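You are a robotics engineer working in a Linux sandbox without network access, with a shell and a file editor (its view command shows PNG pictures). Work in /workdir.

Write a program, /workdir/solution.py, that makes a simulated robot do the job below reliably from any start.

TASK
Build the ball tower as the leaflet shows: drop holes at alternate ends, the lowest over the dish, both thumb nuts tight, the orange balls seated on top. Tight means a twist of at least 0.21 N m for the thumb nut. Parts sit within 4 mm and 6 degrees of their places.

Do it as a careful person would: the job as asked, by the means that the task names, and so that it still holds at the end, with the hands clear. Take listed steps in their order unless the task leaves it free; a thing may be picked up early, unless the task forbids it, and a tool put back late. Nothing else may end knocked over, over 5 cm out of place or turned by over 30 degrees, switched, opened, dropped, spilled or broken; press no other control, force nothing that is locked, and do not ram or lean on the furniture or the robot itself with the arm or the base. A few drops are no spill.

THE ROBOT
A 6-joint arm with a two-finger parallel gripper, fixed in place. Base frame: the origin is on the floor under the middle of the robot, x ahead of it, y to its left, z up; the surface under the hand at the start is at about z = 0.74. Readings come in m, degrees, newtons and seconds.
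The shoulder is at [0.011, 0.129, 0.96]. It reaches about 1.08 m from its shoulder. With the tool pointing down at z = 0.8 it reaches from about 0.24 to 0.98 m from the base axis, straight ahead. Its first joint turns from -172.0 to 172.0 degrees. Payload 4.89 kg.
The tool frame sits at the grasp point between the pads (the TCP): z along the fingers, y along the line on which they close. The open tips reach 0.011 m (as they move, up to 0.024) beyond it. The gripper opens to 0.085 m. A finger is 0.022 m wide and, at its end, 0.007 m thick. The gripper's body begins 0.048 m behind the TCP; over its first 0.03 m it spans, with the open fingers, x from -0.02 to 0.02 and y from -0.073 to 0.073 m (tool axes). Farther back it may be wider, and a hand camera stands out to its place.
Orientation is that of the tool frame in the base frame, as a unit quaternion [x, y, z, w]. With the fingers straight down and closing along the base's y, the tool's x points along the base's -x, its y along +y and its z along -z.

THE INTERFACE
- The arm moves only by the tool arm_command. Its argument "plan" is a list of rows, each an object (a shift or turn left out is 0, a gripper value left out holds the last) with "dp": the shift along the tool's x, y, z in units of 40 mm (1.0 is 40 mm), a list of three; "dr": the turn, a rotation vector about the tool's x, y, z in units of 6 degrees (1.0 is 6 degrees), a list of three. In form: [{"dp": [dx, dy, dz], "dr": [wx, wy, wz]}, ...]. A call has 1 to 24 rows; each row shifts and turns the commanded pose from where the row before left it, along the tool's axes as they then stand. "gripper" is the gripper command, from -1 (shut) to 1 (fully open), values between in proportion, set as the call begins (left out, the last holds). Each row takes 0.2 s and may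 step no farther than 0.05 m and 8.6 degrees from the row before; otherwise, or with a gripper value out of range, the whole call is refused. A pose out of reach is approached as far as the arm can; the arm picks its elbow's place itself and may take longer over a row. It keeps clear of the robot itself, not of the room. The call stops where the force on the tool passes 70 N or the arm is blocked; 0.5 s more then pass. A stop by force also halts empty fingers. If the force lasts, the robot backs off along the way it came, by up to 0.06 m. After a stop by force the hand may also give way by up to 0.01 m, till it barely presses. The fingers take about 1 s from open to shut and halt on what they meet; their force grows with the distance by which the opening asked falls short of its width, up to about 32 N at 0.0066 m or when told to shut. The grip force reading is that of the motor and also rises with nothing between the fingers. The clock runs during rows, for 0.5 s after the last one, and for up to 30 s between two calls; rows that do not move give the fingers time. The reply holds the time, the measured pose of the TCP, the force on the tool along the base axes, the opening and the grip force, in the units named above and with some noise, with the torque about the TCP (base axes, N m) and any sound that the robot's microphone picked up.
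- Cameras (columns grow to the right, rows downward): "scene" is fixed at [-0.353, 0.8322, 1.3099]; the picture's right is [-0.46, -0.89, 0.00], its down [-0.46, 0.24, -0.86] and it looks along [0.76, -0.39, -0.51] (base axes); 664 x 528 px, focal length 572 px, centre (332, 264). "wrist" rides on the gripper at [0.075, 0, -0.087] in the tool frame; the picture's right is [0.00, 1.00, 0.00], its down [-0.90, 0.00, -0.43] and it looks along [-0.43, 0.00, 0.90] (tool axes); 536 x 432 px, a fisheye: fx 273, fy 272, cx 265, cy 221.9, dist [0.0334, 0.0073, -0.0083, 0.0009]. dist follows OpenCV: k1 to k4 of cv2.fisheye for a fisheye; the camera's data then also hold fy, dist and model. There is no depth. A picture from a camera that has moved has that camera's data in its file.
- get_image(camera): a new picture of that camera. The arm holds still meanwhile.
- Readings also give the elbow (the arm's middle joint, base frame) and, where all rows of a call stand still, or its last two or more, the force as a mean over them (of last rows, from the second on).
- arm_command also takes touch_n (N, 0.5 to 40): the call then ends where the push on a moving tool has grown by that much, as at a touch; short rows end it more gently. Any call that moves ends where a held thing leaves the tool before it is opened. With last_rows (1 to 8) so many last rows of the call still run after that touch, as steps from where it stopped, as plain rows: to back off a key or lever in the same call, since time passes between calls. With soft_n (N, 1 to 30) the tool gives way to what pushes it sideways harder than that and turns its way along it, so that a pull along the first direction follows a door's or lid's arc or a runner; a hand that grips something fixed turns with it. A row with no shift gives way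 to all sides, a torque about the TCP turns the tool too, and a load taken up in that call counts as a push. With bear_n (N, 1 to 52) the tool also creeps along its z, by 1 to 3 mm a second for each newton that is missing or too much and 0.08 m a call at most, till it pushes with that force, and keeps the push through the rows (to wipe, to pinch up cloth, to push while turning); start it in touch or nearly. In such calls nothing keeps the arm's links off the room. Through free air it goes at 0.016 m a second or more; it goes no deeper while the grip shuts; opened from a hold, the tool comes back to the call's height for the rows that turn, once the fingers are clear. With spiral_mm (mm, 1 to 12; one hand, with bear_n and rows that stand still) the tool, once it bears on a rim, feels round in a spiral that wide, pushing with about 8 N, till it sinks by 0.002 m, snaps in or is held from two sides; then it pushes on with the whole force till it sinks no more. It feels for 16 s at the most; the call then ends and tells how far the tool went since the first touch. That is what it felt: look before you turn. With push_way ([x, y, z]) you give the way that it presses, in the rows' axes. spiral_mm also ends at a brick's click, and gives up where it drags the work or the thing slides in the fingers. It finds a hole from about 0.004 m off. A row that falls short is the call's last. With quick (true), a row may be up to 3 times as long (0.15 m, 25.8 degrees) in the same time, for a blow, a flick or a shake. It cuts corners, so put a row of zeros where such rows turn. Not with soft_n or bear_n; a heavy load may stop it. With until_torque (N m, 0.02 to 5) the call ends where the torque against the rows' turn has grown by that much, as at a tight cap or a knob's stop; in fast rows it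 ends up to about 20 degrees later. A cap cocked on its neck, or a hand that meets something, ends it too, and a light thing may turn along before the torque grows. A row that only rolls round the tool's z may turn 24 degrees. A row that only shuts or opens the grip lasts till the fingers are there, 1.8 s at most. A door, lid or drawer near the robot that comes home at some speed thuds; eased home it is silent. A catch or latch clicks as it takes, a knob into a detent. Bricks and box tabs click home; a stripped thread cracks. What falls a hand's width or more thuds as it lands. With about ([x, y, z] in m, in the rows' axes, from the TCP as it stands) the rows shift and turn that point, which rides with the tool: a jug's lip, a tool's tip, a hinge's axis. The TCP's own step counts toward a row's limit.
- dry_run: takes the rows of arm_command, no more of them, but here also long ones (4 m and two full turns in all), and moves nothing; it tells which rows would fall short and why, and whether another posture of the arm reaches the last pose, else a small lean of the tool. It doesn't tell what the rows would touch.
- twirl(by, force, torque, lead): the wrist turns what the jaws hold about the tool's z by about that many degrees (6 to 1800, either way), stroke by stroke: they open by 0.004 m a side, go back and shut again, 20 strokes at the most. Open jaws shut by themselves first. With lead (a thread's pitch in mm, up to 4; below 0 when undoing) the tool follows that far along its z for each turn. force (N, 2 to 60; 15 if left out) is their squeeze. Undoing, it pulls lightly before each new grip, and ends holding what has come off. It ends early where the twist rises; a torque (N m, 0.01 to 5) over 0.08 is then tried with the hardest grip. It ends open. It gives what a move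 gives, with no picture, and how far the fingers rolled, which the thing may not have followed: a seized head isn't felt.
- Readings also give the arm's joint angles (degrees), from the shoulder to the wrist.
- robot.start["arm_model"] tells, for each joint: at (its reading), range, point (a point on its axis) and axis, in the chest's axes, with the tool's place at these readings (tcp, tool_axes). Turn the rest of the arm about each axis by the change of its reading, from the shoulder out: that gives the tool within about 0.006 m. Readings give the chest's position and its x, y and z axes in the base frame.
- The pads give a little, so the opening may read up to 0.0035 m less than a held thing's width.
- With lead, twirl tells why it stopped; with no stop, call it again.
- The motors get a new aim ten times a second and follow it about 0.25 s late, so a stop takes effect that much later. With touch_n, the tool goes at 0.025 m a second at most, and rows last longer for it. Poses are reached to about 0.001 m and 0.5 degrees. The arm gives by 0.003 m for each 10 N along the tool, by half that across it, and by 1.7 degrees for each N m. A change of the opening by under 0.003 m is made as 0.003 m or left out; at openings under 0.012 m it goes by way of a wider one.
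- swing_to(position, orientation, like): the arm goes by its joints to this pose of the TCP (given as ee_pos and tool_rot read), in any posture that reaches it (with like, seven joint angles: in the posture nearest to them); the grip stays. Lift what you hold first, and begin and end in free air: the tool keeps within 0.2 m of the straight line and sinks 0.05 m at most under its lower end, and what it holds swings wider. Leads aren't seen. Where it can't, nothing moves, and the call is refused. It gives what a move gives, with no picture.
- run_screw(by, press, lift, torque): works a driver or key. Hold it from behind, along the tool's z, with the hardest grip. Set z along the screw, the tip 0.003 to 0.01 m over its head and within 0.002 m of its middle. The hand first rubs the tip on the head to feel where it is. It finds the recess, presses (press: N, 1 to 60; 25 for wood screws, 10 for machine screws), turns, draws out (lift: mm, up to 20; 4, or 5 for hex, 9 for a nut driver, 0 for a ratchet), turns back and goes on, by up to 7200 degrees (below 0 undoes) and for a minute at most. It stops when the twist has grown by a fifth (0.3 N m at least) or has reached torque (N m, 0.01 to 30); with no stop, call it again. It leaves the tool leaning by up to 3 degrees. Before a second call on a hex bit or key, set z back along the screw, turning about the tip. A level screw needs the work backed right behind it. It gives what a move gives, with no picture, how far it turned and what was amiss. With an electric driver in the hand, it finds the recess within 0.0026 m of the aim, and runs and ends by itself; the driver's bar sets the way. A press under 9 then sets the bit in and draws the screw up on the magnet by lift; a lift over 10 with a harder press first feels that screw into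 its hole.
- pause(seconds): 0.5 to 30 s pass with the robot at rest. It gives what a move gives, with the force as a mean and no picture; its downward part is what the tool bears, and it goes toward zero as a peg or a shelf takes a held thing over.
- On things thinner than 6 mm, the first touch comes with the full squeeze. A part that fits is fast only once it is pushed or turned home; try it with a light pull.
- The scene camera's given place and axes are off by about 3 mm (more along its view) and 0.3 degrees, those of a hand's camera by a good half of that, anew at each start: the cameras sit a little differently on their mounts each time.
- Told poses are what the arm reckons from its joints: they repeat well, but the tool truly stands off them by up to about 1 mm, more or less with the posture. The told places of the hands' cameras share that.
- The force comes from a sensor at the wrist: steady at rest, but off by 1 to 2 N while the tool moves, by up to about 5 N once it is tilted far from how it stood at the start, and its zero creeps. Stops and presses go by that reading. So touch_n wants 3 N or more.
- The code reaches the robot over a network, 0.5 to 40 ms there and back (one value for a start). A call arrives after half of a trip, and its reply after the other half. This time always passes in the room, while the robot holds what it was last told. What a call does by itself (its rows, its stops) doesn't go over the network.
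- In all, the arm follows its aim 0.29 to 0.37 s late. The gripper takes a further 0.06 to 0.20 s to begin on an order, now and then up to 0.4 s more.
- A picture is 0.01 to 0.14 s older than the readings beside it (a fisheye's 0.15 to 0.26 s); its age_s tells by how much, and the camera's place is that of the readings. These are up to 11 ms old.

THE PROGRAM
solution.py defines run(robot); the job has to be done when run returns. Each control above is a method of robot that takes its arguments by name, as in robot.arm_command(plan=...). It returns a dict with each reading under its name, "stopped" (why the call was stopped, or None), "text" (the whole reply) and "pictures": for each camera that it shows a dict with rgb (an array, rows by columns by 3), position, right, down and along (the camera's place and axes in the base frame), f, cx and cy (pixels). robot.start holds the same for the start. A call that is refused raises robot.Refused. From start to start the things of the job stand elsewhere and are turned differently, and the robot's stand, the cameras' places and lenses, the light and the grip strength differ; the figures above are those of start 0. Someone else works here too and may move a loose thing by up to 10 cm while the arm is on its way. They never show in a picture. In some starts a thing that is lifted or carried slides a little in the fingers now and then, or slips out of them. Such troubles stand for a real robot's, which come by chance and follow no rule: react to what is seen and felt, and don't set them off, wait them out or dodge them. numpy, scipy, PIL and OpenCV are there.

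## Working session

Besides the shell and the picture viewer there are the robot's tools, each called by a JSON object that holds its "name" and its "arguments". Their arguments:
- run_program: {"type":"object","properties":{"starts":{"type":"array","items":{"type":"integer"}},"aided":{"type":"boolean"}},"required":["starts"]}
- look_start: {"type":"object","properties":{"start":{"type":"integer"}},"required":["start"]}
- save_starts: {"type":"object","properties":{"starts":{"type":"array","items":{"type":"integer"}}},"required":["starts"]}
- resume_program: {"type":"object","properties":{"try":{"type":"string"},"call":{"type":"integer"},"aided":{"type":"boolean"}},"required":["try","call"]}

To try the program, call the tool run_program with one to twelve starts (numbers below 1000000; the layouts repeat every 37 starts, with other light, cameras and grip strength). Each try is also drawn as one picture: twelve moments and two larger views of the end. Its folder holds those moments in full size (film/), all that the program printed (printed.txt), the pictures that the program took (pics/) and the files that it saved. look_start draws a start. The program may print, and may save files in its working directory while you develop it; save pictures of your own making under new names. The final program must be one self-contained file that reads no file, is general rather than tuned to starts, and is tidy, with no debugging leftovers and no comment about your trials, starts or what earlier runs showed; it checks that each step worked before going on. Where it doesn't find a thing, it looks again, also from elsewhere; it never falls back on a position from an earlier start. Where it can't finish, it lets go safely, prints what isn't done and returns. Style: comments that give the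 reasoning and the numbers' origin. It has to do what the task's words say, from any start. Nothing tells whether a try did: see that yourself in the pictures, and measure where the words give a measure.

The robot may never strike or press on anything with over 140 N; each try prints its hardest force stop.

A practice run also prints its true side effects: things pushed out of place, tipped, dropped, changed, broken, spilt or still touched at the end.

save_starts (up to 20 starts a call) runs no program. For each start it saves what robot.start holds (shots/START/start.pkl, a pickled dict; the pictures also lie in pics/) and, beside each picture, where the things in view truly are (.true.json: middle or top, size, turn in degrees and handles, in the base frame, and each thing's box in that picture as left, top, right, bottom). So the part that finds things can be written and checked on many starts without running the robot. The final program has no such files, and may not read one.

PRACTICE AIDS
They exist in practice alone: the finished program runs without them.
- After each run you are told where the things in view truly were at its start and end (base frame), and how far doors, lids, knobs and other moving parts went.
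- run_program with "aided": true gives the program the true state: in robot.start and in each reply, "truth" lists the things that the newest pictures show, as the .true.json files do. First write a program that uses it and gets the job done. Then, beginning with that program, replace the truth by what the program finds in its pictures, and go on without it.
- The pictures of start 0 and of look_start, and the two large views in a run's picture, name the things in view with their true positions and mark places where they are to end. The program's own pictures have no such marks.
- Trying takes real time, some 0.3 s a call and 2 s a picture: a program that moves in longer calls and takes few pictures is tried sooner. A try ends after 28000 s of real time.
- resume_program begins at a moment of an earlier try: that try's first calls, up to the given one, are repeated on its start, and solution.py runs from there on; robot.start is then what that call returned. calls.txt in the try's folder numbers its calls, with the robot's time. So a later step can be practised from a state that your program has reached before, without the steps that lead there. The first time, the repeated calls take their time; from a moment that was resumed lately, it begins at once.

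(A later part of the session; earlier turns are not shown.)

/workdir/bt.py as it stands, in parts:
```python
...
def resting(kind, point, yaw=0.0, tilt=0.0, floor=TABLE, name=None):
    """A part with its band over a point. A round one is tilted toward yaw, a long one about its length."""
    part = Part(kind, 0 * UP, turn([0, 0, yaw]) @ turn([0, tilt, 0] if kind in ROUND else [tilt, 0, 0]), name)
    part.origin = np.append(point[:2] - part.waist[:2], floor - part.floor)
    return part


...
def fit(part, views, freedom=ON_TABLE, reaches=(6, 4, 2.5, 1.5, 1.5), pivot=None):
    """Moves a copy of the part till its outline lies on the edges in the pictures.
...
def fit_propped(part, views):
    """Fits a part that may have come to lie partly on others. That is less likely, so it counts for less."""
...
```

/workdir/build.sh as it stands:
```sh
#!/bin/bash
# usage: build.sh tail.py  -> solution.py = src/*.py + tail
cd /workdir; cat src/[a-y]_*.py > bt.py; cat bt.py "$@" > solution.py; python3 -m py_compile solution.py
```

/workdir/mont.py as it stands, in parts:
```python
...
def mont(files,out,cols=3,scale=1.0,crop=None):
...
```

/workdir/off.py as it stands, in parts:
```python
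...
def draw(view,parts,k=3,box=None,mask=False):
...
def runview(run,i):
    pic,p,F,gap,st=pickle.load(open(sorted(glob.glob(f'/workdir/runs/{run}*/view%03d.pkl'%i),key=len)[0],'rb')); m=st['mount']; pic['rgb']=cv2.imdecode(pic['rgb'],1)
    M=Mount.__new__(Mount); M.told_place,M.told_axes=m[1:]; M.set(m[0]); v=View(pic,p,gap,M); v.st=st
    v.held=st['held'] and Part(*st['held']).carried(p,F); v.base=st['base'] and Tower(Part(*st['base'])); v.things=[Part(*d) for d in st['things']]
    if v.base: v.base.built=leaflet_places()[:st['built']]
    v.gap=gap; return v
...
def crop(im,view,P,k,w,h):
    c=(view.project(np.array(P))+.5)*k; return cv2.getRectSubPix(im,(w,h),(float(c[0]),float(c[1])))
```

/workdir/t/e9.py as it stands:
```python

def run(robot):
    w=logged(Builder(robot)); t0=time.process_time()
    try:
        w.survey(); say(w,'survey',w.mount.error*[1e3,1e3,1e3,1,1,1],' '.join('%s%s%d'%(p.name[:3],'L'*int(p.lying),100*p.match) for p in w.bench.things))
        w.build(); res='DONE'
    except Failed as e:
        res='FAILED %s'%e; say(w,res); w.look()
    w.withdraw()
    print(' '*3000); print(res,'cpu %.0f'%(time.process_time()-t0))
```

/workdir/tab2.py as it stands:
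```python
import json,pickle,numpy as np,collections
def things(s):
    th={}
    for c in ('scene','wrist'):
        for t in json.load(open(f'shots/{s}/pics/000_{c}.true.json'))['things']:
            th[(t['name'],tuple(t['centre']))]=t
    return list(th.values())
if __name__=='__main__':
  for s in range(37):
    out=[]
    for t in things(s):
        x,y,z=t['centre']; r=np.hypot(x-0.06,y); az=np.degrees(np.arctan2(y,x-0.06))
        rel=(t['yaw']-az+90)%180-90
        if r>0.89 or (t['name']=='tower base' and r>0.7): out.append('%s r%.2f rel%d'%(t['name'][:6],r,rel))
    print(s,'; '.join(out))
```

View /workdir/v/a1.png

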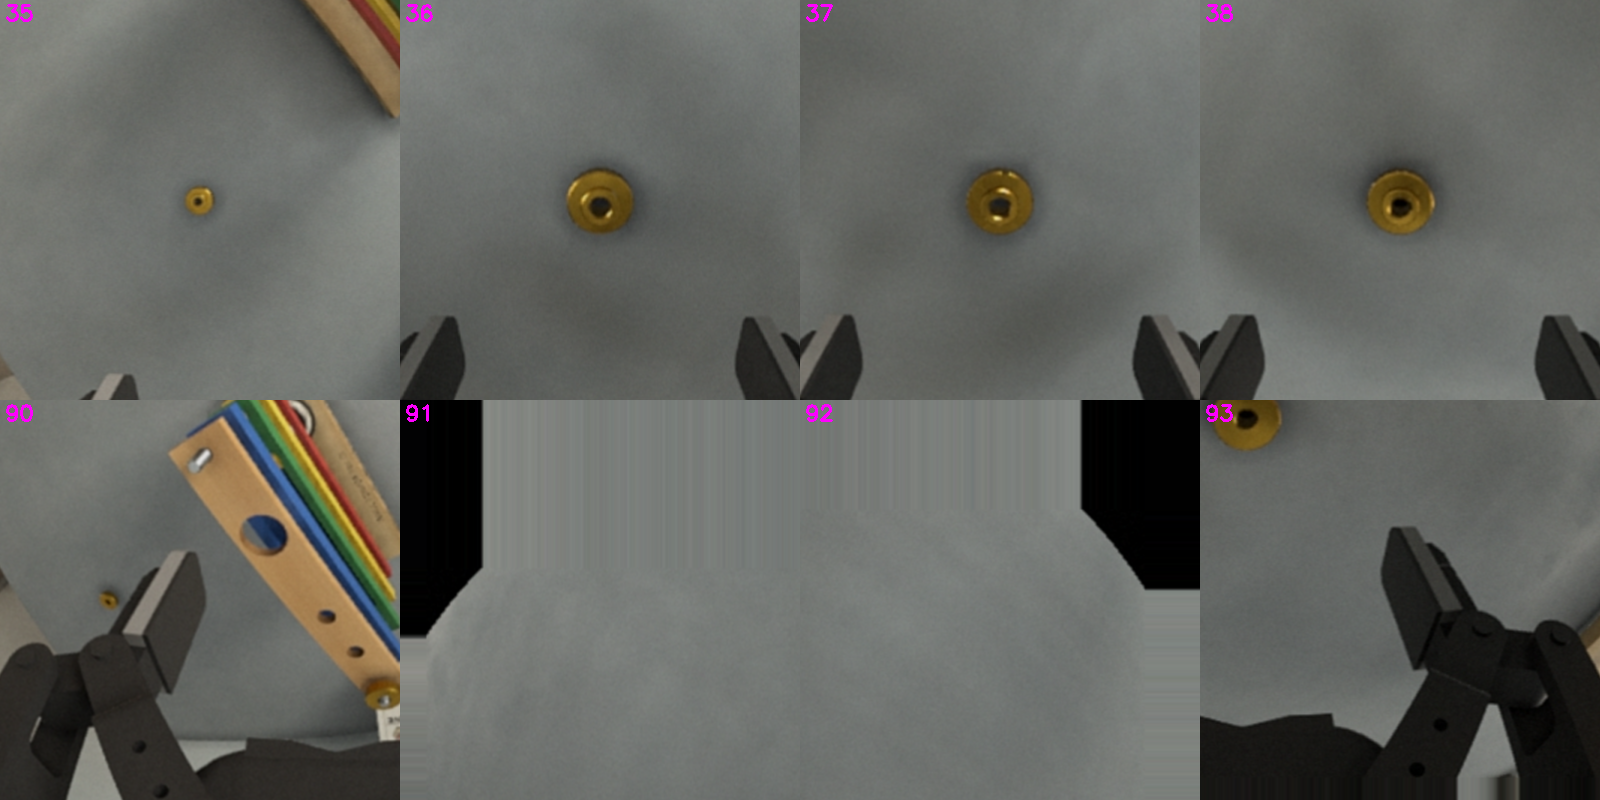

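View /workdir/v/a.png

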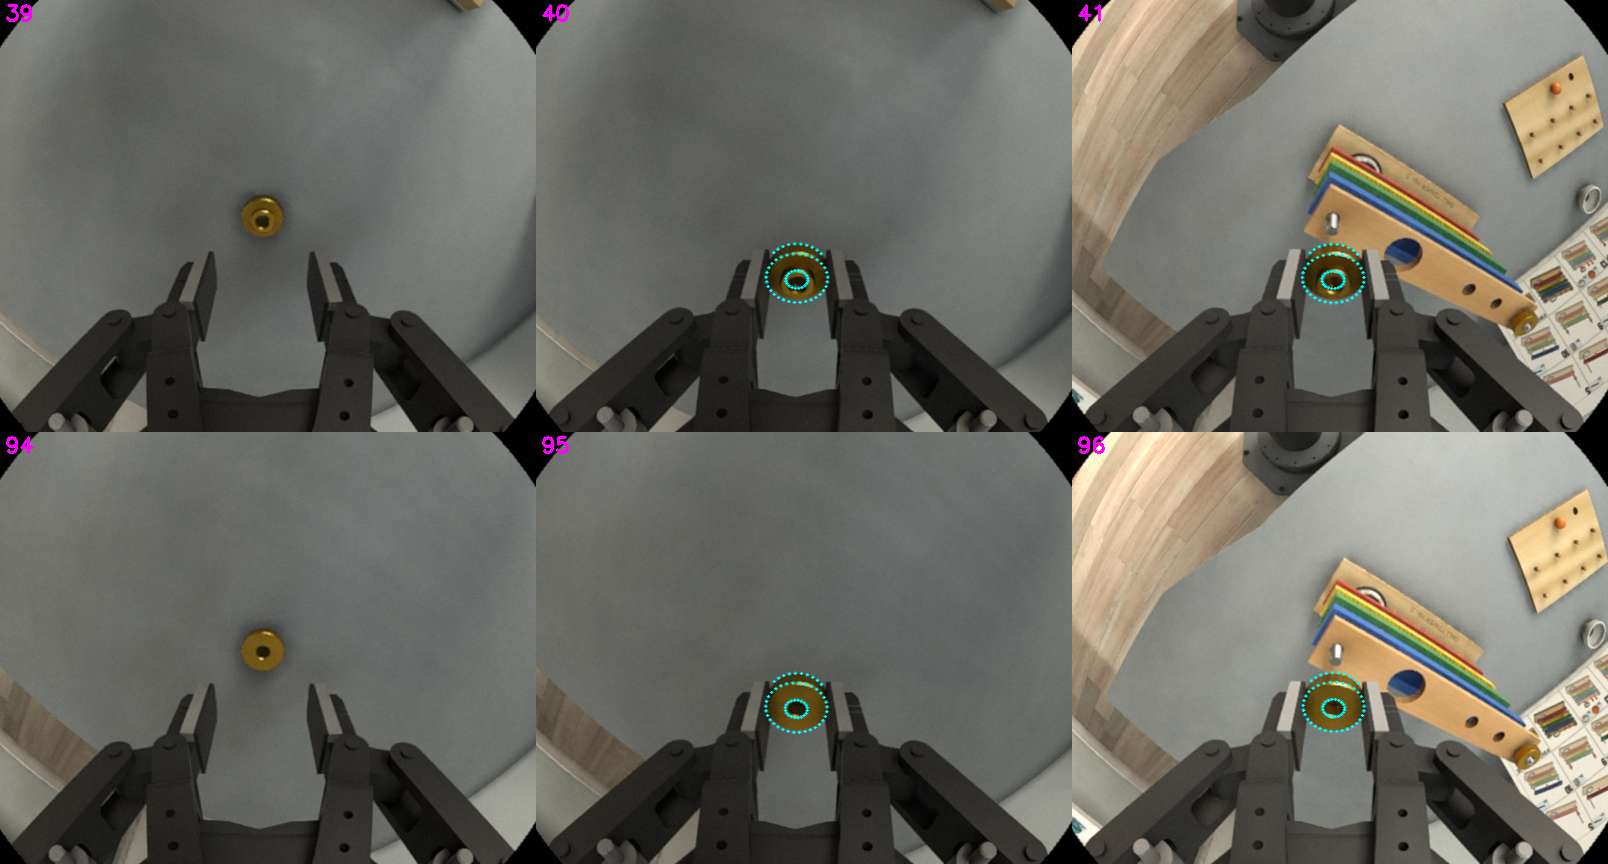

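```bash
cd /workdir && cat src/c_vision.py | sed -n 1,534p
```

```text
# --------------------------------------------------------------------------------------
# Pictures, outlines of the parts, and fitting the one to the other
# --------------------------------------------------------------------------------------

def camera_axes(picture):
    return np.column_stack([picture["right"], picture["down"], picture["along"]])


class Mount:
    """How the wrist camera sits in the tool's frame: as told, and how far that is off."""

    def __init__(self, picture, tcp, frame):
        self.told_place, self.told_axes = (picture["position"] - tcp) @ frame, frame.T @ camera_axes(picture)
        self.set(np.zeros(6))

    def set(self, error):
        self.error = error
        self.place, self.axes = self.told_place + self.told_axes @ error[:3], self.told_axes @ turn(error[3:])


class View:
    """A wrist picture. The camera is placed by the TCP's reading, so that what it sees and where
    the hand goes share the same errors; only its axes are told more finely than the tool's."""

    def __init__(self, picture, tcp, gap, mount, bench):
        self.data, self.mount, self.bench = picture, mount, bench
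        self.tcp, self.frame = tcp, camera_axes(picture) @ mount.told_axes.T
        self.image = cv2.GaussianBlur(picture["rgb"].astype(np.float32), (0, 0), 0.6)
        self.free = self.unhidden(gap)
        # The share of each pixel's surroundings that is burnt out to white.
        self.glare = cv2.blur(np.float32(self.image.min(2) > 244), (25, 25))

    @property
    def eye(self):
        return self.tcp + self.frame @ self.mount.place

    @property
    def axes(self):
        return self.frame @ self.mount.axes

    def project(self, points):
        """Pixels of points, by OpenCV's fisheye model."""
        d = self.data
        local = (points - self.eye) @ self.axes
        radius = np.hypot(local[..., 0], local[..., 1])
        angle = np.minimum(np.arctan2(radius, local[..., 2]), 1.4)
        scale = angle * np.polyval([*d["dist"][::-1], 1], angle ** 2) / np.maximum(radius, 1e-9)
        return local[..., :2] * scale[..., None] * [d["f"], d["fy"]] + [d["cx"], d["cy"]]

    def unhidden(self, gap):
        """Mask of the pixels that show the room, not the hand or the lens's dark corners."""
        mask = np.zeros(self.image.shape[:2], np.uint8)
        cv2.circle(mask, (int(self.data["cx"]), int(self.data["cy"])), int(1.08 * self.data["f"]), 1, -1)
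        mask[:3], mask[-3:], mask[:, :3], mask[:, -3:] = 0, 0, 0, 0
        tip, half = tip_reach(gap), gap / 2
        # Boxes round a finger, the links behind it, and the palm: x reach, y from and to, z from and to.
        boxes = [(0.0115, half, half + 0.009, tip - 0.04, tip), (0.009, half, half + 0.017, tip - 0.04, tip - 0.012),
                 (0.02, half - 0.002, half + 0.046, tip - 0.06, tip - 0.038),
                 (0.02, half / 2 - 0.004, 0.073, -0.07, tip - 0.056), (0.021, 0, 0.04, -0.07, -0.05)]
        for (x, y0, y1, z0, z1), sign in itertools.product(boxes, (1, -1)):
            corners = np.array(list(itertools.product((-x, x), (sign * y0, sign * y1), (z0, z1))))
            pixels = self.project(self.tcp + corners @ self.frame.T)
            cv2.fillConvexPoly(mask, cv2.convexHull(np.int32(pixels + 0.5)), 0)
        return cv2.erode(mask, np.ones((3, 3), np.uint8))

    def without(self, solid):
        """This view with something in the foreground masked out."""
        twin = copy.copy(self)
        half = solid.half + [solid.radius + 0.001, solid.radius + 0.001, 0.001]
        if solid.radius:
            rim = np.vstack([arc(z * UP, half[0], 16)[:, :3] for z in (-half[2], half[2])])
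        else:
            rim = np.array(list(itertools.product(np.linspace(-1, 1, 9), (-1, 1), (-1, 1)))) * half
        pixels = self.project(solid.centre + rim @ solid.frame.T)
        twin.free = cv2.fillConvexPoly(self.free.copy(), cv2.convexHull(np.int32(pixels + 0.5)), 0)
        return twin

    def index(self, pixels):
        pixels = np.clip(pixels + 0.5, 0, np.array(self.free.shape[::-1]) - 1).astype(int)
        return pixels[..., 1], pixels[..., 0]

    def shows(self, pixels):
        return self.free[self.index(pixels)] > 0

    def colours(self, pixels):
        flat = np.float32(pixels).reshape(-1, pixels.shape[-2], 2)
        return cv2.remap(self.image, flat, None, cv2.INTER_LINEAR).reshape(*pixels.shape[:-1], 3)


# An outline is a table with a row for each sample: the point, the direction along the
# edge, and its style: any edge, one that is darker on its left, a dark line or a bright line.
EDGE, HOLE, PRINT, RIM = range(4)


def segment(a, b, count, style=EDGE):
    a, b = np.array(a, float), np.array(b, float)
    points = a + ((np.arange(count) + 0.5) / count)[:, None] * (b - a)
    return np.column_stack([points, np.tile(unit(b - a), (count, 1)), np.full(count, style)])


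def arc(centre, radius, count, style=EDGE, middle=0.0, span=360.0):
    angles = middle + span * ((np.arange(count) + 0.5) / count - 0.5)
    return np.column_stack([centre + radius * heading(angles), heading(angles + 90), np.full(count, style)])


def placed(rows, origin, frame=np.eye(3)):
    return np.column_stack([rows[:, :3] @ frame.T + origin, rows[:, 3:6] @ frame.T, rows[:, 6]])


def slab_outline(eye, size, thickness):
    """The edges of the face of a slab that is toward the eye, and the far edges of those sides that it sees."""
    middle = (size[2] - thickness / 2) * UP
    # The narrow faces are only taken where the eye is over 60 degrees off the wide ones.
    roll = turn([90 * round(bearing([(eye - middle)[2] * 1.7, -eye[1]]) / 90), 0, 0])
    eye, size = (eye - middle) @ roll, np.abs([*size[:2], thickness] @ roll)
    corners = np.array([(1, -1, 1), (1, 1, 1), (-1, 1, 1), (-1, -1, 1)]) * size / 2
    rows = []
    for a, b in zip(corners, np.roll(corners, -1, 0)):
        top = segment(a, b, int(np.linalg.norm(b - a) / 0.007) + 3)
        sight = eye - top[:, :3]
        # The angle that the side fills. Under 0.009 (2.5 px) its two edges blur into one.
        width = size[2] * (sight @ np.cross(top[0, 3:6], UP)) / np.sum(sight ** 2, 1)
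        rows += [top[(width < 0.001) | (width > 0.009)], placed(top[width > 0.009], -size[2] * UP)]
    return placed(np.vstack(rows), middle, roll)


def holes_outline(eye, holes, bottom, top):
    """The mouths of holes (x, radius) through a slab, on whichever face the eye sees well."""
    rise = unit(eye - (bottom + top) / 2 * UP)[2]
    if abs(rise) < 0.2:
        return []
    face = (top * UP, np.eye(3)) if rise > 0 else (bottom * UP, turn([180, 0, 0]))
    return [placed(arc([x, 0, 0], radius, int(7 + 1200 * radius), HOLE), *face) for x, radius in holes]


def tube_outline(eye, radius, height, bore, count=24, style=HOLE):
    """A tube that stands on the origin: its two sides, its rims, and the bore's mouth."""
    toward, off = bearing(eye), np.hypot(*eye[:2])
    near = np.degrees(np.arccos(min(1, radius / max(off, 1e-6))))
    rows = []
    for z, facing in ((height, eye[2] - height), (0, -eye[2])):
        rise = facing / np.linalg.norm(eye - z * UP)
        if rise > 0.2:
            mouth = arc(z * UP, bore, count * 2 // 3, style)
            mouth[:, 3:6] *= 1 if z else -1
            rows += [arc(z * UP, radius, count), mouth]
        elif near > 30:
            rows.append(arc(z * UP, radius, count // 3, EDGE, toward, 1.5 * near))
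    sides = int(height * off / np.linalg.norm(eye) / 0.003)
    if near > 30 and sides:
        feet = radius * heading(toward + np.array([near, -near]))
        rows += [segment(foot, foot + height * UP, sides) for foot in feet]
    return np.vstack(rows)


def turned_outline(eye, profile):
    """All the rims and flanks of a round thing that the thing itself does not hide from the eye."""
    rows = [arc(z * UP, radius, int(8 + 1200 * radius)) for radius, z in profile if radius]
    for (r0, z0), (r1, z1) in zip(profile, profile[1:]):
        # Sights graze a cone this far round from the side that faces the eye.
        cosine = (r0 + (eye[2] - z0) * (r1 - r0) / (z1 - z0)) / max(np.hypot(*eye[:2]), 1e-6) if z1 > z0 else 1
        for way in heading(bearing(eye) + np.degrees(np.arccos(cosine)) * np.array([1, -1])) if abs(cosine) < 1 else ():
            rows.append(segment(r0 * way + z0 * UP, r1 * way + z1 * UP, int((z1 - z0) / 0.003) + 1))
    rows = np.vstack(rows)
    # Each sight is followed through a drawing of the cross-section, at 4 px to the millimetre.
    body = cv2.erode(cv2.fillPoly(np.zeros((160, 160), np.uint8), [np.int32(profile * 4000 + 8)], 1), np.ones((3, 3)))
    sights = rows[:, None, :3] + np.linspace(0.001, 0.055, 55)[:, None] * unit(eye - rows[:, None, :3])
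    across, up = np.int32(np.clip(np.array([np.hypot(*sights.T[:2]), sights.T[2]]) * 4000 + 8, 0, 159))
    return rows[~body[up, across].any(0)]


def ball_outline(eye, radius=0.0095):
    sight = eye - radius * UP
    axis = unit(sight)
    side = unit(np.cross(axis, [0.3, 1, 0]))
    sine = radius / np.linalg.norm(sight)
    return placed(arc(radius * sine * UP, radius * np.sqrt(1 - sine ** 2), 24), radius * UP,
                  np.column_stack([side, np.cross(axis, side), axis]))


def ramp_outline(eye):
    top, rise = BOXES["ramp"][2], unit(eye)[2]
    holes = [(-ROD_X, 0.0044), (ROD_X, 0.0044)] + [(DROP_X, 0.0105)] * int(rise < 0)
    rows = [slab_outline(eye, BOXES["ramp"], top)] + holes_outline(eye, holes, 0, top)
    if rise > 0.2:
        # The channel: square at its shallow end, round about the drop hole.
        rows += [segment([-0.0845, 0.0105, top], [-0.0845, -0.0105, top], 6),
                 arc([DROP_X, 0, top], 0.0105, 12, HOLE, 0, 170)]
        rows += [segment([-0.06, y, top], [DROP_X, y, top], 14) for y in (-0.0105, 0.0105)]
    return np.vstack(rows)


def bar_outline(eye):
    top, rise = BOXES["bar"][2], unit(eye)[2]
    holes = [(FUNNEL_X, 0.014), (SEATS_X[0], 0.006), (SEATS_X[1], 0.006)]
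    holes += [(-ROD_X, 0.0043), (ROD_X, 0.0043)] * int(rise > 0)
    rows = [slab_outline(eye, BOXES["bar"], BAR_PLATE)] + holes_outline(eye, holes, top - BAR_PLATE, top)
    # From above, the plate hides the two legs that it stands on.
    for foot in np.array([[-ROD_X, 0, 0], [ROD_X, 0, 0]]) if eye[2] < 0.6 * abs(eye[1]) else ():
        rows.append(placed(tube_outline(eye - foot, 0.009, top - BAR_PLATE, 0.0044), foot))
    return np.vstack(rows)


def base_outline(eye):
    top = BOXES["base"][2]
    return np.vstack([slab_outline(eye, BOXES["base"], top), arc([DROP_X, 0, top], 0.0264, 40, PRINT)])


def leaflet_outline(eye):
    """The leaflet's edges; its foot lies along x and it leans back toward y."""
    width, length, foot = BOXES["leaflet"]
    right, up = np.array([width / 2, 0, 0]), length * turn([LEAFLET_SLOPE, 0, 0])[:, 1]
    corners = np.array([-right, right, right + up, -right + up]) + foot * UP
    return np.vstack([segment(a, b, 25) for a, b in zip(corners, np.roll(corners, -1, 0))])


def in_fingers(eye):
    """Chamfers gleam like the face beside them, except this close, where they mirror the dark hand."""
    return np.linalg.norm(eye) < 0.165


def spacer_outline(eye):
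    if not in_fingers(eye):
        return tube_outline(eye, 0.0088, 0.024, 0.0044)
    chamfer = 0.0007 * UP
    rows = placed(tube_outline(eye - chamfer, 0.009, 0.0226, 0.0051), chamfer)
    rows[rows[:, 6] == HOLE, 2] = 0.024 * (eye[2] > 0)
    return rows


def nut_outline(eye):
    """The upper face. The lower edge is rounded and stands on a collar, so it only shows from close by."""
    top = ROUND["nut"][1] * UP
    rows = [arc(top, 0.0136, 32), arc(top, 0.0049 if in_fingers(eye) else 0.0044, 20, HOLE)]
    if in_fingers(eye) and unit(eye)[2] < 0.93:
        rows.append(arc(0.0063 * UP, 0.014, 10, EDGE, bearing(eye), 110))
    return np.vstack(rows)


def rim_outline(eye, kind):
    """The white rim, 2.6 mm thick, of dish or funnel. From afar it is one line."""
    radius, height = ROUND[kind]
    if np.linalg.norm(eye) > 0.2:
        return arc(height * UP, radius - 0.0013, 40, RIM)
    outer = arc(height * UP, radius, 32, HOLE) * [1, 1, 1, -1, -1, -1, 1]
    return np.vstack([outer, arc(height * UP, radius - 0.0026, 32, HOLE)])


def funnel_outline(eye):
    """The rim, and both ends of the spout's bore as far as the eye can look in."""
    def seen_through(rows, radius, height):
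        crossing = rows[:, :3] + (eye - rows[:, :3]) * (height - rows[:, 2:3]) / (eye[2] - rows[:, 2:3])
        return rows[np.hypot(*crossing.T[:2]) < radius - 0.001]

    (radius, height), bore, throat = ROUND["funnel"], 0.0104, 0.009
    spout = arc(throat * UP, bore, 24)
    if np.linalg.norm(eye) < 0.2:
        spout = np.vstack([spout, seen_through(arc(0 * UP, bore, 32), bore, throat)])
    return np.vstack([rim_outline(eye, "funnel"), seen_through(spout, radius - 0.0026, height)])


OUTLINES = {
    "base": base_outline,
    "ramp": ramp_outline,
    "bar": bar_outline,
    "board": lambda eye: slab_outline(eye, BOXES["board"], BOXES["board"][2]),
    "leaflet": leaflet_outline,
    "spacer": spacer_outline,
    "nut": nut_outline,
    "nut on rod": lambda eye: nut_outline(eye)[:32],       # the rod fills its bore
    "dish": lambda eye: rim_outline(eye, "dish"),
    "funnel": funnel_outline,
    "ball": ball_outline,
}


class Part:
    """A thing of the kit. Its origin is the middle of its underside; long parts lie along their x."""

    def __init__(self, kind, origin, frame=np.eye(3), name=None):
        self.kind, self.name, self.shape = kind, name or kind, kind
        self.origin, self.frame = np.array(origin, float), frame
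        self.match = 0.0

    def at(self, *local):
        return self.origin + np.array(local).squeeze() @ self.frame.T

    def moved(self, change, pivot=None):
        """A copy, shifted by change[:3] and turned by change[3:] (base axes) about a point."""
        pivot = self.centre if pivot is None else pivot
        spin = turn(change[3:])
        return self.carried(pivot + change[:3] - spin @ pivot, spin)

    def carried(self, point, frame):
        """Where a part that is given in the tool's frame is, with the tool at this pose."""
        twin = copy.copy(self)
        twin.origin, twin.frame = point + frame @ self.origin, frame @ self.frame
        return twin

    def in_tool(self, point, frame):
        return self.carried(-point @ frame, frame.T)

    @property
    def yaw(self):
        return bearing(self.frame[:, 0])

    @property
    def height(self):
        return (BOXES.get(self.kind) or ROUND[self.kind])[-1]

    @property
    def centre(self):
        return self.at(0, 0, self.height / 2)

    @property
    def rolled(self):
        """Whether it is a spacer that lies on its side."""
        return self.kind == "spacer" and bool(abs(self.frame[2, 2]) < 0.7)

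    @property
    def lying(self):
        """Whether it is more than 5 degrees off the upright."""
        return bool(self.frame[2, 2] < 0.996)

    @property
    def tilt(self):
        """As resting takes it."""
        return bearing([self.frame[2, 2], np.hypot(*self.frame[2, :2]) if self.kind in ROUND else self.frame[2, 1]])

    @property
    def floor(self):
        """The height of its lowest point."""
        out, up = PROFILES[self.kind].T
        if self.kind == "ball":
            return self.centre[2] - out.max()
        if self.kind in ROUND:
            return self.origin[2] + np.min(up * self.frame[2, 2] - out * np.hypot(*self.frame[2, :2]))
        ends = BOXES[self.kind][0] / 2 * abs(self.frame[2, 0])
        return self.origin[2] + np.min(up * self.frame[2, 2] - out * abs(self.frame[2, 1])) - ends

    @property
    def band(self):
        """Where the pads can hold it, which is where it is widest: that width, and the band's thickness and height."""
        out, up = PROFILES[self.kind].T
        return 2 * out.max(), np.ptp(up[out == out.max()]), np.mean(up[out == out.max()])

    @property
    def waist(self):
        return self.at(0, 0, self.band[2])

    def outline(self, eye):
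        if self.lying and self.kind in ("nut", "dish", "funnel"):
            return turned_outline(eye, PROFILES[self.kind])
        return OUTLINES[self.shape](eye)

    def solid(self):
        if self.kind == "leaflet":
            # The face, and the stand behind it as a thick slab.
            frame, half = self.frame @ turn([LEAFLET_SLOPE, 0, 0]), np.array([*BOXES["leaflet"][:2], 0.15]) / 2
            return Solid(self.at(0, 0, self.height) + frame @ (half * [0, 1, -1]), frame, half)
        if self.kind in ROUND:
            return Solid(self.centre, self.frame, [0, 0, self.height / 2], ROUND[self.kind][0])
        return Solid(self.centre, self.frame, np.array(BOXES[self.kind]) / 2)


def resting(kind, point, yaw=0.0, tilt=0.0, floor=TABLE, name=None):
    """A part with its band over a point. A round one is tilted toward yaw, a long one about its length."""
    part = Part(kind, 0 * UP, turn([0, 0, yaw]) @ turn([0, tilt, 0] if kind in ROUND else [tilt, 0, 0]), name)
    part.origin = np.append(point[:2] - part.waist[:2], floor - part.floor)
    return part


def in_sight(rows, eye, solids):
    """The samples of an outline that none of the solids hides from the eye."""
    for solid in solids:
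        sights = rows[:, None, :3] + np.linspace(0, 1, 60)[:, None] * (eye - rows[:, None, :3])
        rows = rows[solid.distance(sights).min(1) > 0]
    return rows


class Tower(Part):
    """The base with its two rods, and the parts built onto it so far, in its own frame."""

    def __init__(self, base):
        super().__init__("base", base.origin, base.frame)
        self.built, self.rods_only = [], False

    @property
    def stack(self):
        return max([self.height] + [part.origin[2] + part.height for part in self.built if part.kind in BOXES])

    def parts(self):
        return [part.carried(self.origin, self.frame) for part in self.built]

    def outline(self, eye):
        """The rods' upper ends, and the base's board and top level as far as the stack leaves them in sight."""
        top, rows = ROD_TOP - TABLE, []
        for foot in np.array([[-ROD_X, 0, 0], [ROD_X, 0, 0]]):
            rows.append(arc(foot + top * UP, ROD_RADIUS - 0.001, 16))       # inside the tip's chamfer
            for side in foot + ROD_RADIUS * heading(bearing(eye - foot) + np.array([88, -88])):
                rows.append(segment(side + (top - 0.002) * UP, side + (top - 0.06) * UP, 12))
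        rows = np.vstack(rows + [base_outline(eye)] * (not self.rods_only))
        if self.stack > self.height:
            rows = in_sight(rows, eye, [Solid(self.stack / 2 * UP, np.eye(3), [0.122, 0.019, self.stack / 2])])
        for level in [part for part in self.built if part.kind in BOXES and not self.rods_only][-1:]:
            own = placed(level.outline((eye - level.origin) @ level.frame), level.origin, level.frame)
            rows = np.vstack([rows, own[np.hypot(np.abs(own[:, 0]) - ROD_X, own[:, 1]) > 0.014]])
        return in_sight(rows, eye, [part.solid() for part in self.built if part.kind in ("nut", "ball", "funnel")])

    def solids(self):
        half = (ROD_TOP - TABLE) / 2
        rods = [Solid(self.at(x, 0, half), self.frame, [0, 0, half], ROD_RADIUS) for x in (-ROD_X, ROD_X)]
        others = [part.solid() for part in self.parts() if part.kind == "dish" or part.centre[2] > TABLE + self.stack]
        return rods + others + [self.solid(), self.stack_solid()]

    def stack_solid(self):
        return Solid(self.at(0, 0, self.stack / 2), self.frame, [0.12, 0.018, self.stack / 2])


def find_edges(part, view, reach):
    """Looks for the part's outline within reach pixels of where it should be.

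    Gives, for the samples in view: their places on the part, the edge's normal in the
    picture, the pixel where the edge was found, its distance in pixels, and its clarity (0 to 1).
    """
    rows = part.outline((view.eye - part.origin) @ part.frame)
    pixels = view.project(part.at(rows[:, :3]))
    along = unit(view.project(part.at(rows[:, :3] + 1e-4 * rows[:, 3:6])) - pixels)
    normal = along[:, ::-1] * [-1, 1]
    seen = view.shows(pixels + 2 * normal) & view.shows(pixels - 2 * normal)
    seen &= np.minimum(*(view.image[view.index(pixels + side * normal)].min(1) for side in (-2, 2))) < 246
    rows, pixels, normal = rows[seen], pixels[seen], normal[seen]
    if not len(rows):
        return np.zeros((0, 3)), normal, pixels, np.zeros(0), np.zeros(0)
    steps = np.arange(-np.ceil(2 * reach) - 5, np.ceil(2 * reach) + 6) / 2
    probes = pixels[:, None] + steps[None, :, None] * normal[:, None]
    profile = view.colours(probes)
    slope = profile[:, 5:-3] - profile[:, 3:-5]
    dip = (profile[:, 8:] + profile[:, :-8]).mean(2) / 2 - profile[:, 4:-4].mean(2)
    strength = np.choose(np.int32(rows[:, 6:]), [np.sqrt(np.mean(slope ** 2, 2)), slope.mean(2), dip, -dip])
    strength = np.maximum(strength, 0) * view.shows(probes[:, 4:-4])
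    steps = steps[4:-4]
    peak = (strength[:, 1:-1] >= strength[:, :-2]) & (strength[:, 1:-1] >= strength[:, 2:])
    best = 1 + np.argmax(peak * np.sqrt(strength[:, 1:-1]) * np.exp(-(steps[1:-1] / reach) ** 2), 1)
    index = np.arange(len(rows))
    before, top, after = (strength[index, best + k] for k in (-1, 0, 1))
    offset = steps[best] + np.clip(0.25 * (before - after) / np.minimum(before - 2 * top + after, -1e-6), -0.25, 0.25)
    # Grain alone gives slopes of about 2 grey levels a pixel, a plain edge 8 and more.
    clarity = np.clip((top - 2) / 6, 0, 1) * peak[index, best - 1]
    return rows[:, :3], normal, pixels + offset[:, None] * normal, offset, clarity


def misses(part, view, edges):
    places, normal, found = edges[:3]
    return np.sum((view.project(part.at(places).reshape(-1, 3)) - found) * normal, 1)


def edge_weights(edges, reach):
    offset, clarity = edges[3:]
    return np.sqrt(clarity / (1 + (offset / (0.35 * reach)) ** 2))


def match(part, views):
    """The share of the outline that has a clear edge within about a pixel."""
    edges = [find_edges(part, view, 1.5) for view in views]
    hits = np.concatenate([[]] + [e[4] * np.exp(-(e[3] / 0.9) ** 2) for e in edges])
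    return hits.sum() / (len(hits) + 4)


# Ways in which a part may differ from a guess: one row for each, scaled by how much is likely.
ON_TABLE = np.diag([0.02, 0.02, 0, 0, 0, 10.0])[[0, 1, 5]]


def fit(part, views, freedom=ON_TABLE, reaches=(6, 4, 2.5, 1.5, 1.5), pivot=None):
    """Moves a copy of the part till its outline lies on the edges in the pictures.

    Each round looks for edges within fewer pixels, and takes one least-squares step.
    """
    amount = np.zeros(len(freedom))
    for reach in reaches:
        nudges = 1e-3 * np.eye(len(freedom) + 1, len(freedom), -1)
        trials = [part.moved((amount + nudge) @ freedom, pivot) for nudge in nudges]
        rows = [np.zeros((0, len(trials)))]
        for view in views:
            edges = find_edges(trials[0], view, reach)
            weights = edge_weights(edges, reach)[:, None]
            rows.append(np.column_stack([misses(trial, view, edges) for trial in trials]) * weights)
        rows = np.vstack(rows)
        slopes = (rows[:, 1:] - rows[:, :1]) / 1e-3
        amount -= np.linalg.solve(slopes.T @ slopes + np.eye(len(amount)), slopes.T @ rows[:, 0] + amount)
    result = part.moved(amount @ freedom, pivot)
    result.match = match(result, views)
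    return result


def calibrate(sightings, mount):
    """Fits the camera's mount together with the parts; sightings pairs each part with its views.

    The part is first fitted in each view alone, so that the right edges are taken however far
    the views disagree.
    """
    parts, edges = [part for part, _ in sightings], []
    for part, seen_in in sightings:
        alone = [(fit(part, [view]), view) for view in seen_in]
        edges.append([(view, find_edges(own, view, 1.5)) for own, view in alone if own.match > 0.65])
    spread = np.array([0.002] * 3 + [0.2] * 3)  # how far the told mount is said to be off

    def residuals(i, part):
        return np.concatenate([[]] + [edge_weights(e, 1.5) * misses(part, view, e) for view, e in edges[i]])

    def with_mount(change):
        mount.set(mount.error + change * spread)
        return [residuals(i, part) for i, part in enumerate(parts)]

    for tolerance in (100, 2, 1, 0.7):
        now = with_mount(np.zeros(6))
        nudged = [with_mount(1e-2 * step) for step in np.diff(np.eye(7, 6, -1), axis=0)]
        with_mount(-1e-2 * np.eye(6)[5])
        # Samples along one edge err alike, so they count for less against what was told.
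        normal, right = 9 * np.eye(6 + 3 * len(parts)), np.zeros(6 + 3 * len(parts))
        right[:6] = 9 * mount.error / spread
        for i, part in enumerate(parts):
            slopes = np.column_stack([row[i] - now[i] for row in nudged]
                                     + [residuals(i, part.moved(1e-2 * way)) - now[i] for way in ON_TABLE]) / 1e-2
            weighted = slopes.T / (1 + (now[i] / tolerance) ** 2)
            index = np.r_[:6, 6 + 3 * i:9 + 3 * i]
            normal[np.ix_(index, index)] += weighted @ slopes
            right[index] += weighted @ now[i]
        change = -np.linalg.solve(normal, right)
        parts = [part.moved(change[6 + 3 * i:9 + 3 * i] @ ON_TABLE) for i, part in enumerate(parts)]
        with_mount(change[:6])
    return parts
```

```bash
cd /workdir && cat off.py | head -80; sed -n 1,118p src/a_head.py
```

```text
import pickle,glob
from bt import *
import bt as _bt
class _NoBench:
    def solids(s): return []
    def margin(s,p,o): return 1
_init=View.__init__
View.__init__=lambda s,a,b,c,d,e=_NoBench(): _init(s,a,b,c,d,e)
from tab2 import things
from mont import mont
np.set_printoptions(precision=2,suppress=True,linewidth=200)
KIND={'tow':'base','cat':'dish','met':'spacer','red':'ramp','yel':'ramp','gre':'ramp','blu':'ramp','top':'bar','ora':'ball'}
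def truth_parts(s):
    out=[]
    for t in things(s%37):
        k=KIND[t['name'][:3]]; c=np.array(t['centre'])
        if t['tilt']>45: continue
        z=TABLE if t['foot_top_z'][0]<0.743 else t['foot_top_z'][0]
        out.append(Part(k,[c[0],c[1],z],turn([0,0,t['yaw']]),t['name'].split()[0] if k=='ramp' else k))
    return out
def loadviews(s,run='008'):
    log,t=pickle.load(open(f'runs/{run}_start{s}/log.pkl','rb')); mount=Mount(); V=[]
    for tag,pic,p,F,gap in log:
        v=View(pic,p,gap,mount); v.tag=tag; V.append(v)
    return V,mount,t
def draw(view,parts,k=3,box=None,mask=False):
    im=view.data['rgb'][:,:,::-1].copy()
    if mask: im[view.free==0]=im[view.free==0]//2+np.array([90,0,60],np.uint8)
    im=cv2.resize(im,None,fx=k,fy=k,interpolation=cv2.INTER_CUBIC)
    for p in parts:
        rows=p.outline((view.eye-p.origin)@p.frame)
        for u in view.project(p.at(rows[:,:3])): cv2.circle(im,tuple(np.int32((u+.5)*k*8-4)),8,(255,255,0),-1,cv2.LINE_AA,3)
    if box is not None:
        c=(view.project(np.array(box[0]))+.5)*k; im=cv2.getRectSubPix(im,(box[1],box[2]),(float(c[0]),float(c[1])))
    return im
def near_views(part,V,maxang=40):
    out=[]
    for v in V:
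        d=v.eye-part.origin
        if np.degrees(np.arctan2(np.hypot(*d[:2]),d[2]))<maxang and v.shows(v.project(part.origin)): out.append(v)
    return out
def calviews(s,tags='sb'):
    V,mount,_=loadviews(s); mount.set(pickle.load(open('/tmp/mounts.pkl','rb'))[s])
    return [v for v in V if v.tag in tags]
def fitdims(make,x0,items,scale,reaches=(4,2.5,2,1.5,1.5,1.5,1.5)):
    """make(x)-> outline fn; items: (part, views); parts refit on the table"""
    x=np.array(x0,float); parts=[Part('tmp',p.origin,p.frame) for p,_ in items]; n=len(x)
    for reach in reaches:
        N=np.eye(n+3*len(parts))*.3; R=np.zeros(len(N)); ms=[]
        for i,(p,(_,W)) in enumerate(zip(parts,items)):
            idx=np.r_[:n,n+3*i:n+3*i+3]
            for v in W:
                def px(xx,pp):
                    return v.project(pp.at(make(xx)((v.eye-p.origin)@p.frame)[:,:3]))
                OUTLINES['tmp']=make(x); rows=make(x)((v.eye-p.origin)@p.frame)
                e=find_edges(p,v,reach)
                if not len(e[0]): continue
                sel=[np.argmin(np.linalg.norm(rows[:,:3]-q,axis=1)) for q in e[0]]
                p0=px(x,p); cols=[px(x+1e-3*scale*d,p) for d in np.eye(n)]+[px(x,p.moved(1e-3*w)) for w in ON_TABLE]
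                if any(c.shape!=p0.shape for c in cols): continue
                w=edge_weights(e,reach); J=np.column_stack([np.sum((c-p0)[sel]*e[1],1)/1e-3 for c in cols])*w[:,None]; r=np.sum((p0[sel]-e[2])*e[1],1)*w
                N[np.ix_(idx,idx)]+=J.T@J; R[idx]+=J.T@r
        d=-np.linalg.solve(N,R); x+=d[:n]*scale; parts=[p.moved(d[n+3*i:n+3*i+3]@ON_TABLE) for i,p in enumerate(parts)]
    OUTLINES['tmp']=make(x)
    return x,parts,np.array([match(p,W) for p,(_,W) in zip(parts,items)])
def surveys():
    out={}
    for f in sorted(glob.glob('/workdir/runs/0[14][12]_start*/log.pkl')): out[int(f.split('start')[1].split('/')[0])]=f
    return out
def rawviews(f):
    log,_=pickle.load(open(f,'rb')); mount=Mount(log[0][1],log[0][2],log[0][3]); V=[]
    for tag,pic,p,F,gap in log:
        v=View(pic,p,gap,mount); v.tag=tag; V.append(v)
    return V,mount
def report(s,F):
    T=things(s%37)
    def ok(p):
        t=min(T,key=lambda t:np.hypot(*(p.centre-t['centre'])[:2])); d=np.hypot(*(p.centre-t['centre'])[:2])
        if d>.005: return '?' if p.kind not in('board','leaflet','funnel','nut') else ''
        if p.kind in BOXES and abs(wrap(p.yaw-t['yaw']))>3 or p.kind=='ramp' and p.name not in t['name'] or p.kind in ROUND and abs(p.centre[2]-t['centre'][2])>.002: return '!'
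"""Builds the ball tower of the leaflet with one arm and its wrist camera.

The order is the leaflet's: the dish onto its ring; four times two spacers and a ramp, with the
drop holes at alternate ends and the lowest over the dish; the top bar; the two thumb nuts; and
last the balls and the funnel.

There is no depth picture, so each thing is found by fitting its outline, which is known, to the
edges in the wrist camera's pictures. Each part is looked at before it is taken, in the fingers,
beside the tower, and in its place. A check that fails raises a Mishap: the hand gets clear and
empty, the bench is looked at anew, and the step is tried again.

A "match" is the share of an outline that lies on clear edges. A part in plain view reaches 0.6 to
0.9 and bare table about 0.1; the limits in between are the lower, the paler or shinier the part.
"""
import contextlib
import copy
import itertools

import cv2
import numpy as np
from scipy import ndimage
from scipy.linalg import block_diag
from scipy.spatial.transform import Rotation

# Lengths are in metres and angles in degrees, in the robot's base frame.
# The kit's sizes were measured in rectified close-ups from the wrist camera.
TABLE = 0.74
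# Flat-sided things: length, width and height. The leaflet's are those of its sloping face.
BOXES = {"base": (0.249, 0.079, 0.022), "ramp": (0.240, 0.034, 0.015), "bar": (0.240, 0.036, 0.028),
         "board": (0.190, 0.134, 0.008), "leaflet": (0.420, 0.300, 0.006)}
# Round things: radius and height.
ROUND = {"spacer": (0.009, 0.024), "nut": (0.014, 0.014), "dish": (0.0235, 0.016),
         "funnel": (0.026, 0.028), "ball": (0.0095, 0.019)}
# Half cross-sections: corners (distance from the middle, height), in mm, up the outside and down the inside.
PROFILES = {kind: np.array(corners) / 1000 for kind, corners in {
    "spacer": [(4.4, 0), (9, 0), (9, 24), (4.4, 24)],
    "nut": [(4.4, 0), (7.4, 0), (7.4, 6), (14, 6), (14, 14), (4.4, 14)],
    "dish": [(0, 0), (23.5, 0), (23.5, 16), (21, 16), (21, 2.5), (0, 2.5)],
    "funnel": [(10.4, 0), (13.7, 0), (13.7, 8), (18, 8), (26, 16.5), (26, 28), (23.4, 28), (23.4, 17.5), (10.4, 9)],
    "ball": [(0, 0), (9.5, 9.5), (0, 19)],
    "ramp": [(17, 0), (17, 15)], "bar": [(9, 0), (18, 20), (18, 28)],
    "base": [(39.5, 0), (39.5, 22)], "board": [(67, 0), (67, 8)]}.items()}
# The tilts at which these cross-sections can come to rest after a fall.
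TILTS = {"spacer": (0, 90), "nut": (0, 42, 90, 180), "dish": (0, 90, 180), "funnel": (0, 53, 90, 180), "ball": (0,),
         "ramp": (0, 90, -90, 180), "bar": (0, 66, -66, 90, -90, 180)}
ROD_X, ROD_RADIUS, ROD_TOP = 0.108, 0.004, TABLE + 0.223
PITCH = 1.25                        # of an M8 thread, in mm
THREAD_START = ROD_TOP - 0.011      # a nut slides on till its underside is here
THREAD_END = ROD_TOP - 0.0175       # here the rods grow thicker by a small step
DROP_X = 0.068                      # of the ring on the base, and of a ramp's drop hole
FUNNEL_X, SEATS_X = 0.050, (-0.022, -0.062)
BAR_PLATE, LEAFLET_SLOPE = 0.008, 60.0
# The ramps from the bottom up, as in the leaflet, with their hues.
RAMPS = {"red": 2, "yellow": 46, "green": 130, "blue": 218}

KIT = {"base": 1, "ramp": 4, "bar": 1, "spacer": 8, "nut": 2, "dish": 1, "funnel": 1, "ball": 2}
OPEN = 0.085                        # the fingers' widest opening
TRAVEL = 1.06                       # TCP height at which a held part clears rods and leaflet
HOVER = 0.06                        # height from which the hand looks at a part before it takes it
# Arcs to take pictures from (radius, azimuths); the second set is for another look.
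SWEEPS = [[(0.55, range(-48, 43, 18)), (0.8, range(39, -40, -13))],
          [(0.4, range(-60, 61, 20)), (0.64, range(54, -55, -12)), (0.82, range(-45, 46, 10))]]
# Where else to feel for a rod, toward the camera's side and along the closing line. Its chamfer takes
# up about 1.3 mm, and wriggling 1 mm more. One picture tells least about the first of these two ways.
SEARCH = np.array([(0, 0), (0, 0), (1, 0), (-1, 0), (2, 0), (-2, 0), (0, 1), (0, -1)]) * 0.0016

UP = np.array([0.0, 0.0, 1.0])


class Failed(Exception):
    """The job cannot go on; the text says why."""


class Mishap(Failed):
    """Something went wrong that a fresh look and another go may mend."""


def turn(vector):
    """Rotation matrix of a rotation vector in degrees."""
    return Rotation.from_rotvec(vector, degrees=True).as_matrix()


def turn_between(a, b):
    """Rotation vector, in degrees and in a's axes, that takes frame a to frame b."""
    return Rotation.from_matrix(a.T @ b).as_rotvec(degrees=True)


def heading(angle):
    a = np.radians(angle)
    return np.stack([np.cos(a), np.sin(a), 0 * a], -1)


def bearing(vector):
    return np.degrees(np.arctan2(vector[1], vector[0]))


def wrap(angle):
    return (angle + 180) % 360 - 180


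def unit(vector):
    return vector / np.maximum(np.linalg.norm(vector, axis=-1, keepdims=True), 1e-12)


def hand_frame(azimuth, lean=0.0, side=0.0):
    """Tool axes with the fingers down and the camera's side toward azimuth.

    side tips the closing line out of the level. A positive lean then tips the hand's
    body about that line, toward the camera's side.
    """
    x = heading(azimuth)
    return np.column_stack([x, np.cross(-UP, x), -UP]) @ turn([side, 0, 0]) @ turn([0, -lean, 0])


def way_up(frames):
    """The steepest way up between the pads. Along it, open fingers pass a thing without touching it."""
    closing = frames[..., 1]
    return unit(UP - closing[..., 2:] * closing)
```

```bash
cd /workdir && ./build.sh t/dev.py t/e9.py && grep -n "def runview" -A14 off.py; grep -H "inspect nut" runs/*/printed.txt | cut -c1-220; cat > /tmp/n1.py <<'E'
import sys; sys.path.insert(0,'/workdir')
from off import *
V=[runview('074',i) for i in (36,37,38)]
print(V[0].mount.error*[1000,1000,1000,1,1,1])
g=resting('nut',np.array([.74463,.22451,.747]),0,0)
for t in (0,180):
    p=fit(resting('nut',g.waist,0,t),V,reaches=(14,10,7,4,2.5,1.5,1.5)); print(t,p.match,p.centre*1000,[round(fit(p,[v]).match,2) for v in V])
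    q=fit_propped(p,V); print('  propped',q.match,q.tilt,q.centre*1000)
    if t: mont([crop(draw(v,[p],4),v,p.centre,4,400,400) for v in V],'v/a.png',3)
E
python3 /tmp/n1.py
```

```text
92:def runview(run,i):
93-    pic,p,F,gap,st=pickle.load(open(sorted(glob.glob(f'/workdir/runs/{run}*/view%03d.pkl'%i),key=len)[0],'rb')); m=st['mount']; pic['rgb']=cv2.imdecode(pic['rgb'],1)
94-    M=Mount.__new__(Mount); M.told_place,M.told_axes=m[1:]; M.set(m[0]); v=View(pic,p,gap,M); v.st=st
95-    v.held=st['held'] and Part(*st['held']).carried(p,F); v.base=st['base'] and Tower(Part(*st['base'])); v.things=[Part(*d) for d in st['things']]
96-    if v.base: v.base.built=leaflet_places()[:st['built']]
97-    v.gap=gap; return v
98-def dots(im,view,P,k,col=(0,255,255)):
99-    for u in view.project(np.reshape(P,(-1,3))): cv2.circle(im,tuple(np.int32((u+.5)*k*8-4)),8,col,-1,cv2.LINE_AA,3)
100-def crop(im,view,P,k,w,h):
101-    c=(view.project(np.array(P))+.5)*k; return cv2.getRectSubPix(im,(w,h),(float(c[0]),float(c[1])))
runs/051_start108/printed.txt:inspect nut [270.74 812.41 754.  ] 90 0.5 4 -> (array([274.39, 815.84, 754.  ]), 90, 0.27) | t169 c74 v29
runs/051_start108/printed.txt:inspect nut [357.74 868.04 754.  ] 90 0.41 3 -> (array([352.49, 874.55, 754.  ]), 90, 0.18) | t196 c83 v32
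runs/051_start108/printed.txt:inspect nut [311.43 814.7  754.  ] 90 0.38 3 -> (array([308.84, 816.33, 754.  ]), 90, 0.22) | t220 c92 v35
runs/051_start108/printed.txt:inspect nut [950.81 373.07 775.  ] 180 0.38 4 -> (array([953.71, 373.6 , 778.15]), 42, 0.15) | t287 c114 v43
runs/051_start97/printed.txt:inspect nut [348.93 973.74 754.  ] 90 0.55 4 -> (array([346.07, 973.62, 750.15]), 42, 0.31) | t1782 c787 v207
runs/051_start97/printed.txt:inspect nut [ 300.48 1016.21  754.  ] 90 0.53 4 -> (array([ 301.1 , 1018.8 ,  750.15]), 42, 0.33) | t1806 c796 v211
runs/051_start97/printed.txt:inspect nut [299.72 930.27 750.15] 42 0.52 4 -> (array([303.62, 933.39, 754.  ]), 90, 0.31) | t1837 c808 v215
runs/051_start97/printed.txt:inspect nut [ 345.63 1141.79  750.15] 42 0.56 4 -> (array([ 343.09, 1143.44,  750.15]), 42, 0.32) | t1916 c846 v232
runs/051_start97/printed.txt:inspect nut [360.79 829.74 747.  ] 180 0.52 4 -> (array([361.11, 831.46, 750.15]), 42, 0.3) | t1950 c858 v236
runs/051_start97/printed.txt:inspect nut [260.76 961.7  747.  ] 0 0.45 4 -> (array([258.28, 964.66, 754.  ]), 90, 0.28) | t2063 c925 v267
runs/051_start97/printed.txt:inspect nut [ 103.25 1107.78  754.  ] 90 0.43 4 -> (array([ 108.03, 1107.03,  754.  ]), 90, 0.27) | t2095 c937 v271
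runs/052_start108/printed.txt:inspect nut [357.89 868.75 754.  ] 90 0.38 3 -> (array([352.2 , 874.97, 754.  ]), 90, 0.18) | t162 c26 v9
runs/052_start108/printed.txt:inspect nut [311.86 816.03 754.  ] 90 0.36 4 -> (array([310.29, 817.72, 754.  ]), 90, 0.21) | t191 c37 v13
runs/052_start108/printed.txt:inspect nut [948.19 371.02 778.15] 42 0.38 4 -> (array([950.58, 372.64, 782.  ]), 90, 0.16) | t262 c59 v21
runs/053_start107/printed.txt:inspect nut [715.31 415.89 747.  ] 0 0.62 4 -> (array([716.36, 416.74, 747.  ]), 180, 0.6) | t1294 c509 v121
runs/053_start107/printed.txt:inspect nut [719.13 271.87 747.  ] 0 0.87 4 -> (array([719.3 , 272.34, 747.  ]), 0, 0.71) | t1367 c540 v130
runs/053_start82/printed.txt:inspect nut [304.01 930.77 754.  ] 90 0.49 4 -> (array([303.55, 931.16, 754.  ]), 90, 0.32) | t1056 c480 v107
runs/053_start82/printed.txt:inspect nut [349.11 951.19 754.  ] 90 0.48 4 -> (array([351.16, 952.08, 750.15]), 42, 0.27) | t1091 c492 v111
runs/053_start82/printed.txt:inspect nut [314.46 907.81 747.  ] 180 0.48 4 -> (array([316.84, 906.48, 750.15]), 42, 0.23) | t1126 c504 v115
runs/053_start82/printed.txt:inspect nut [ 101.12 1105.64  754.  ] 90 0.44 4 -> (array([ 106.07, 1109.2 ,  754.  ]), 90, 0.2) | t1443 c579 v138
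runs/053_start82/printed.txt:inspect nut [249.   983.54 754.  ] 90 0.4 4 -> (array([249.85, 978.66, 754.  ]), 90, 0.25) | t1476 c590 v142
runs/053_start82/printed.txt:inspect nut [258.75 960.85 747.  ] 0 0.44 4 -> (array([257.93, 964.69, 754.  ]), 90, 0.28) | t1594 c657 v173
runs/053_start82/printed.txt:inspect nut [611.6  500.45 769.  ] 0 0.57 4 -> (array([612.28, 498.29, 779.49]), 56, 0.14) | t1652 c674 v177
runs/074_start214/printed.txt:inspect nut [583.46 594.92 750.15] 42 0.59 4 -> (array([583.87, 595.11, 753.22]), 40, 0.47) | t1338 c60 v26
runs/074_start214/printed.txt:inspect nut [743.45 234.87 750.13] 40 0.0 4 -> (array([746.83, 231.71, 754.  ]), 90, 0.24) | t1400 c85 v32
runs/074_start214/printed.txt:inspect nut [744.63 224.51 747.  ] 0 0.62 3 -> (array([744.15, 224.86, 747.  ]), 0, 0.49) | t1435 c101 v38
runs/074_start214/printed.txt:inspect nut [833.02 111.74 747.  ] 0 0.83 3 -> (array([833.39, 112.2 , 750.08]), 1, 0.67) | t1802 c314 v93
[ 2.02 -0.25  0.46 -0.05  0.02 -0.01]
0 0.4873387892041747 [744.16 224.88 747.  ] [np.float64(0.58), np.float64(0.64), np.float64(0.57)]
  propped 0.4384125537938234 0.9516038033418478 [744.34 225.02 746.4 ]
180 0.3042668980870577 [744.57 225.13 747.  ] [np.float64(0.58), np.float64(0.6), np.float64(0.65)]
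  propped 0.4132053302897122 176.84691383510233 [744.33 224.85 751.28]
```

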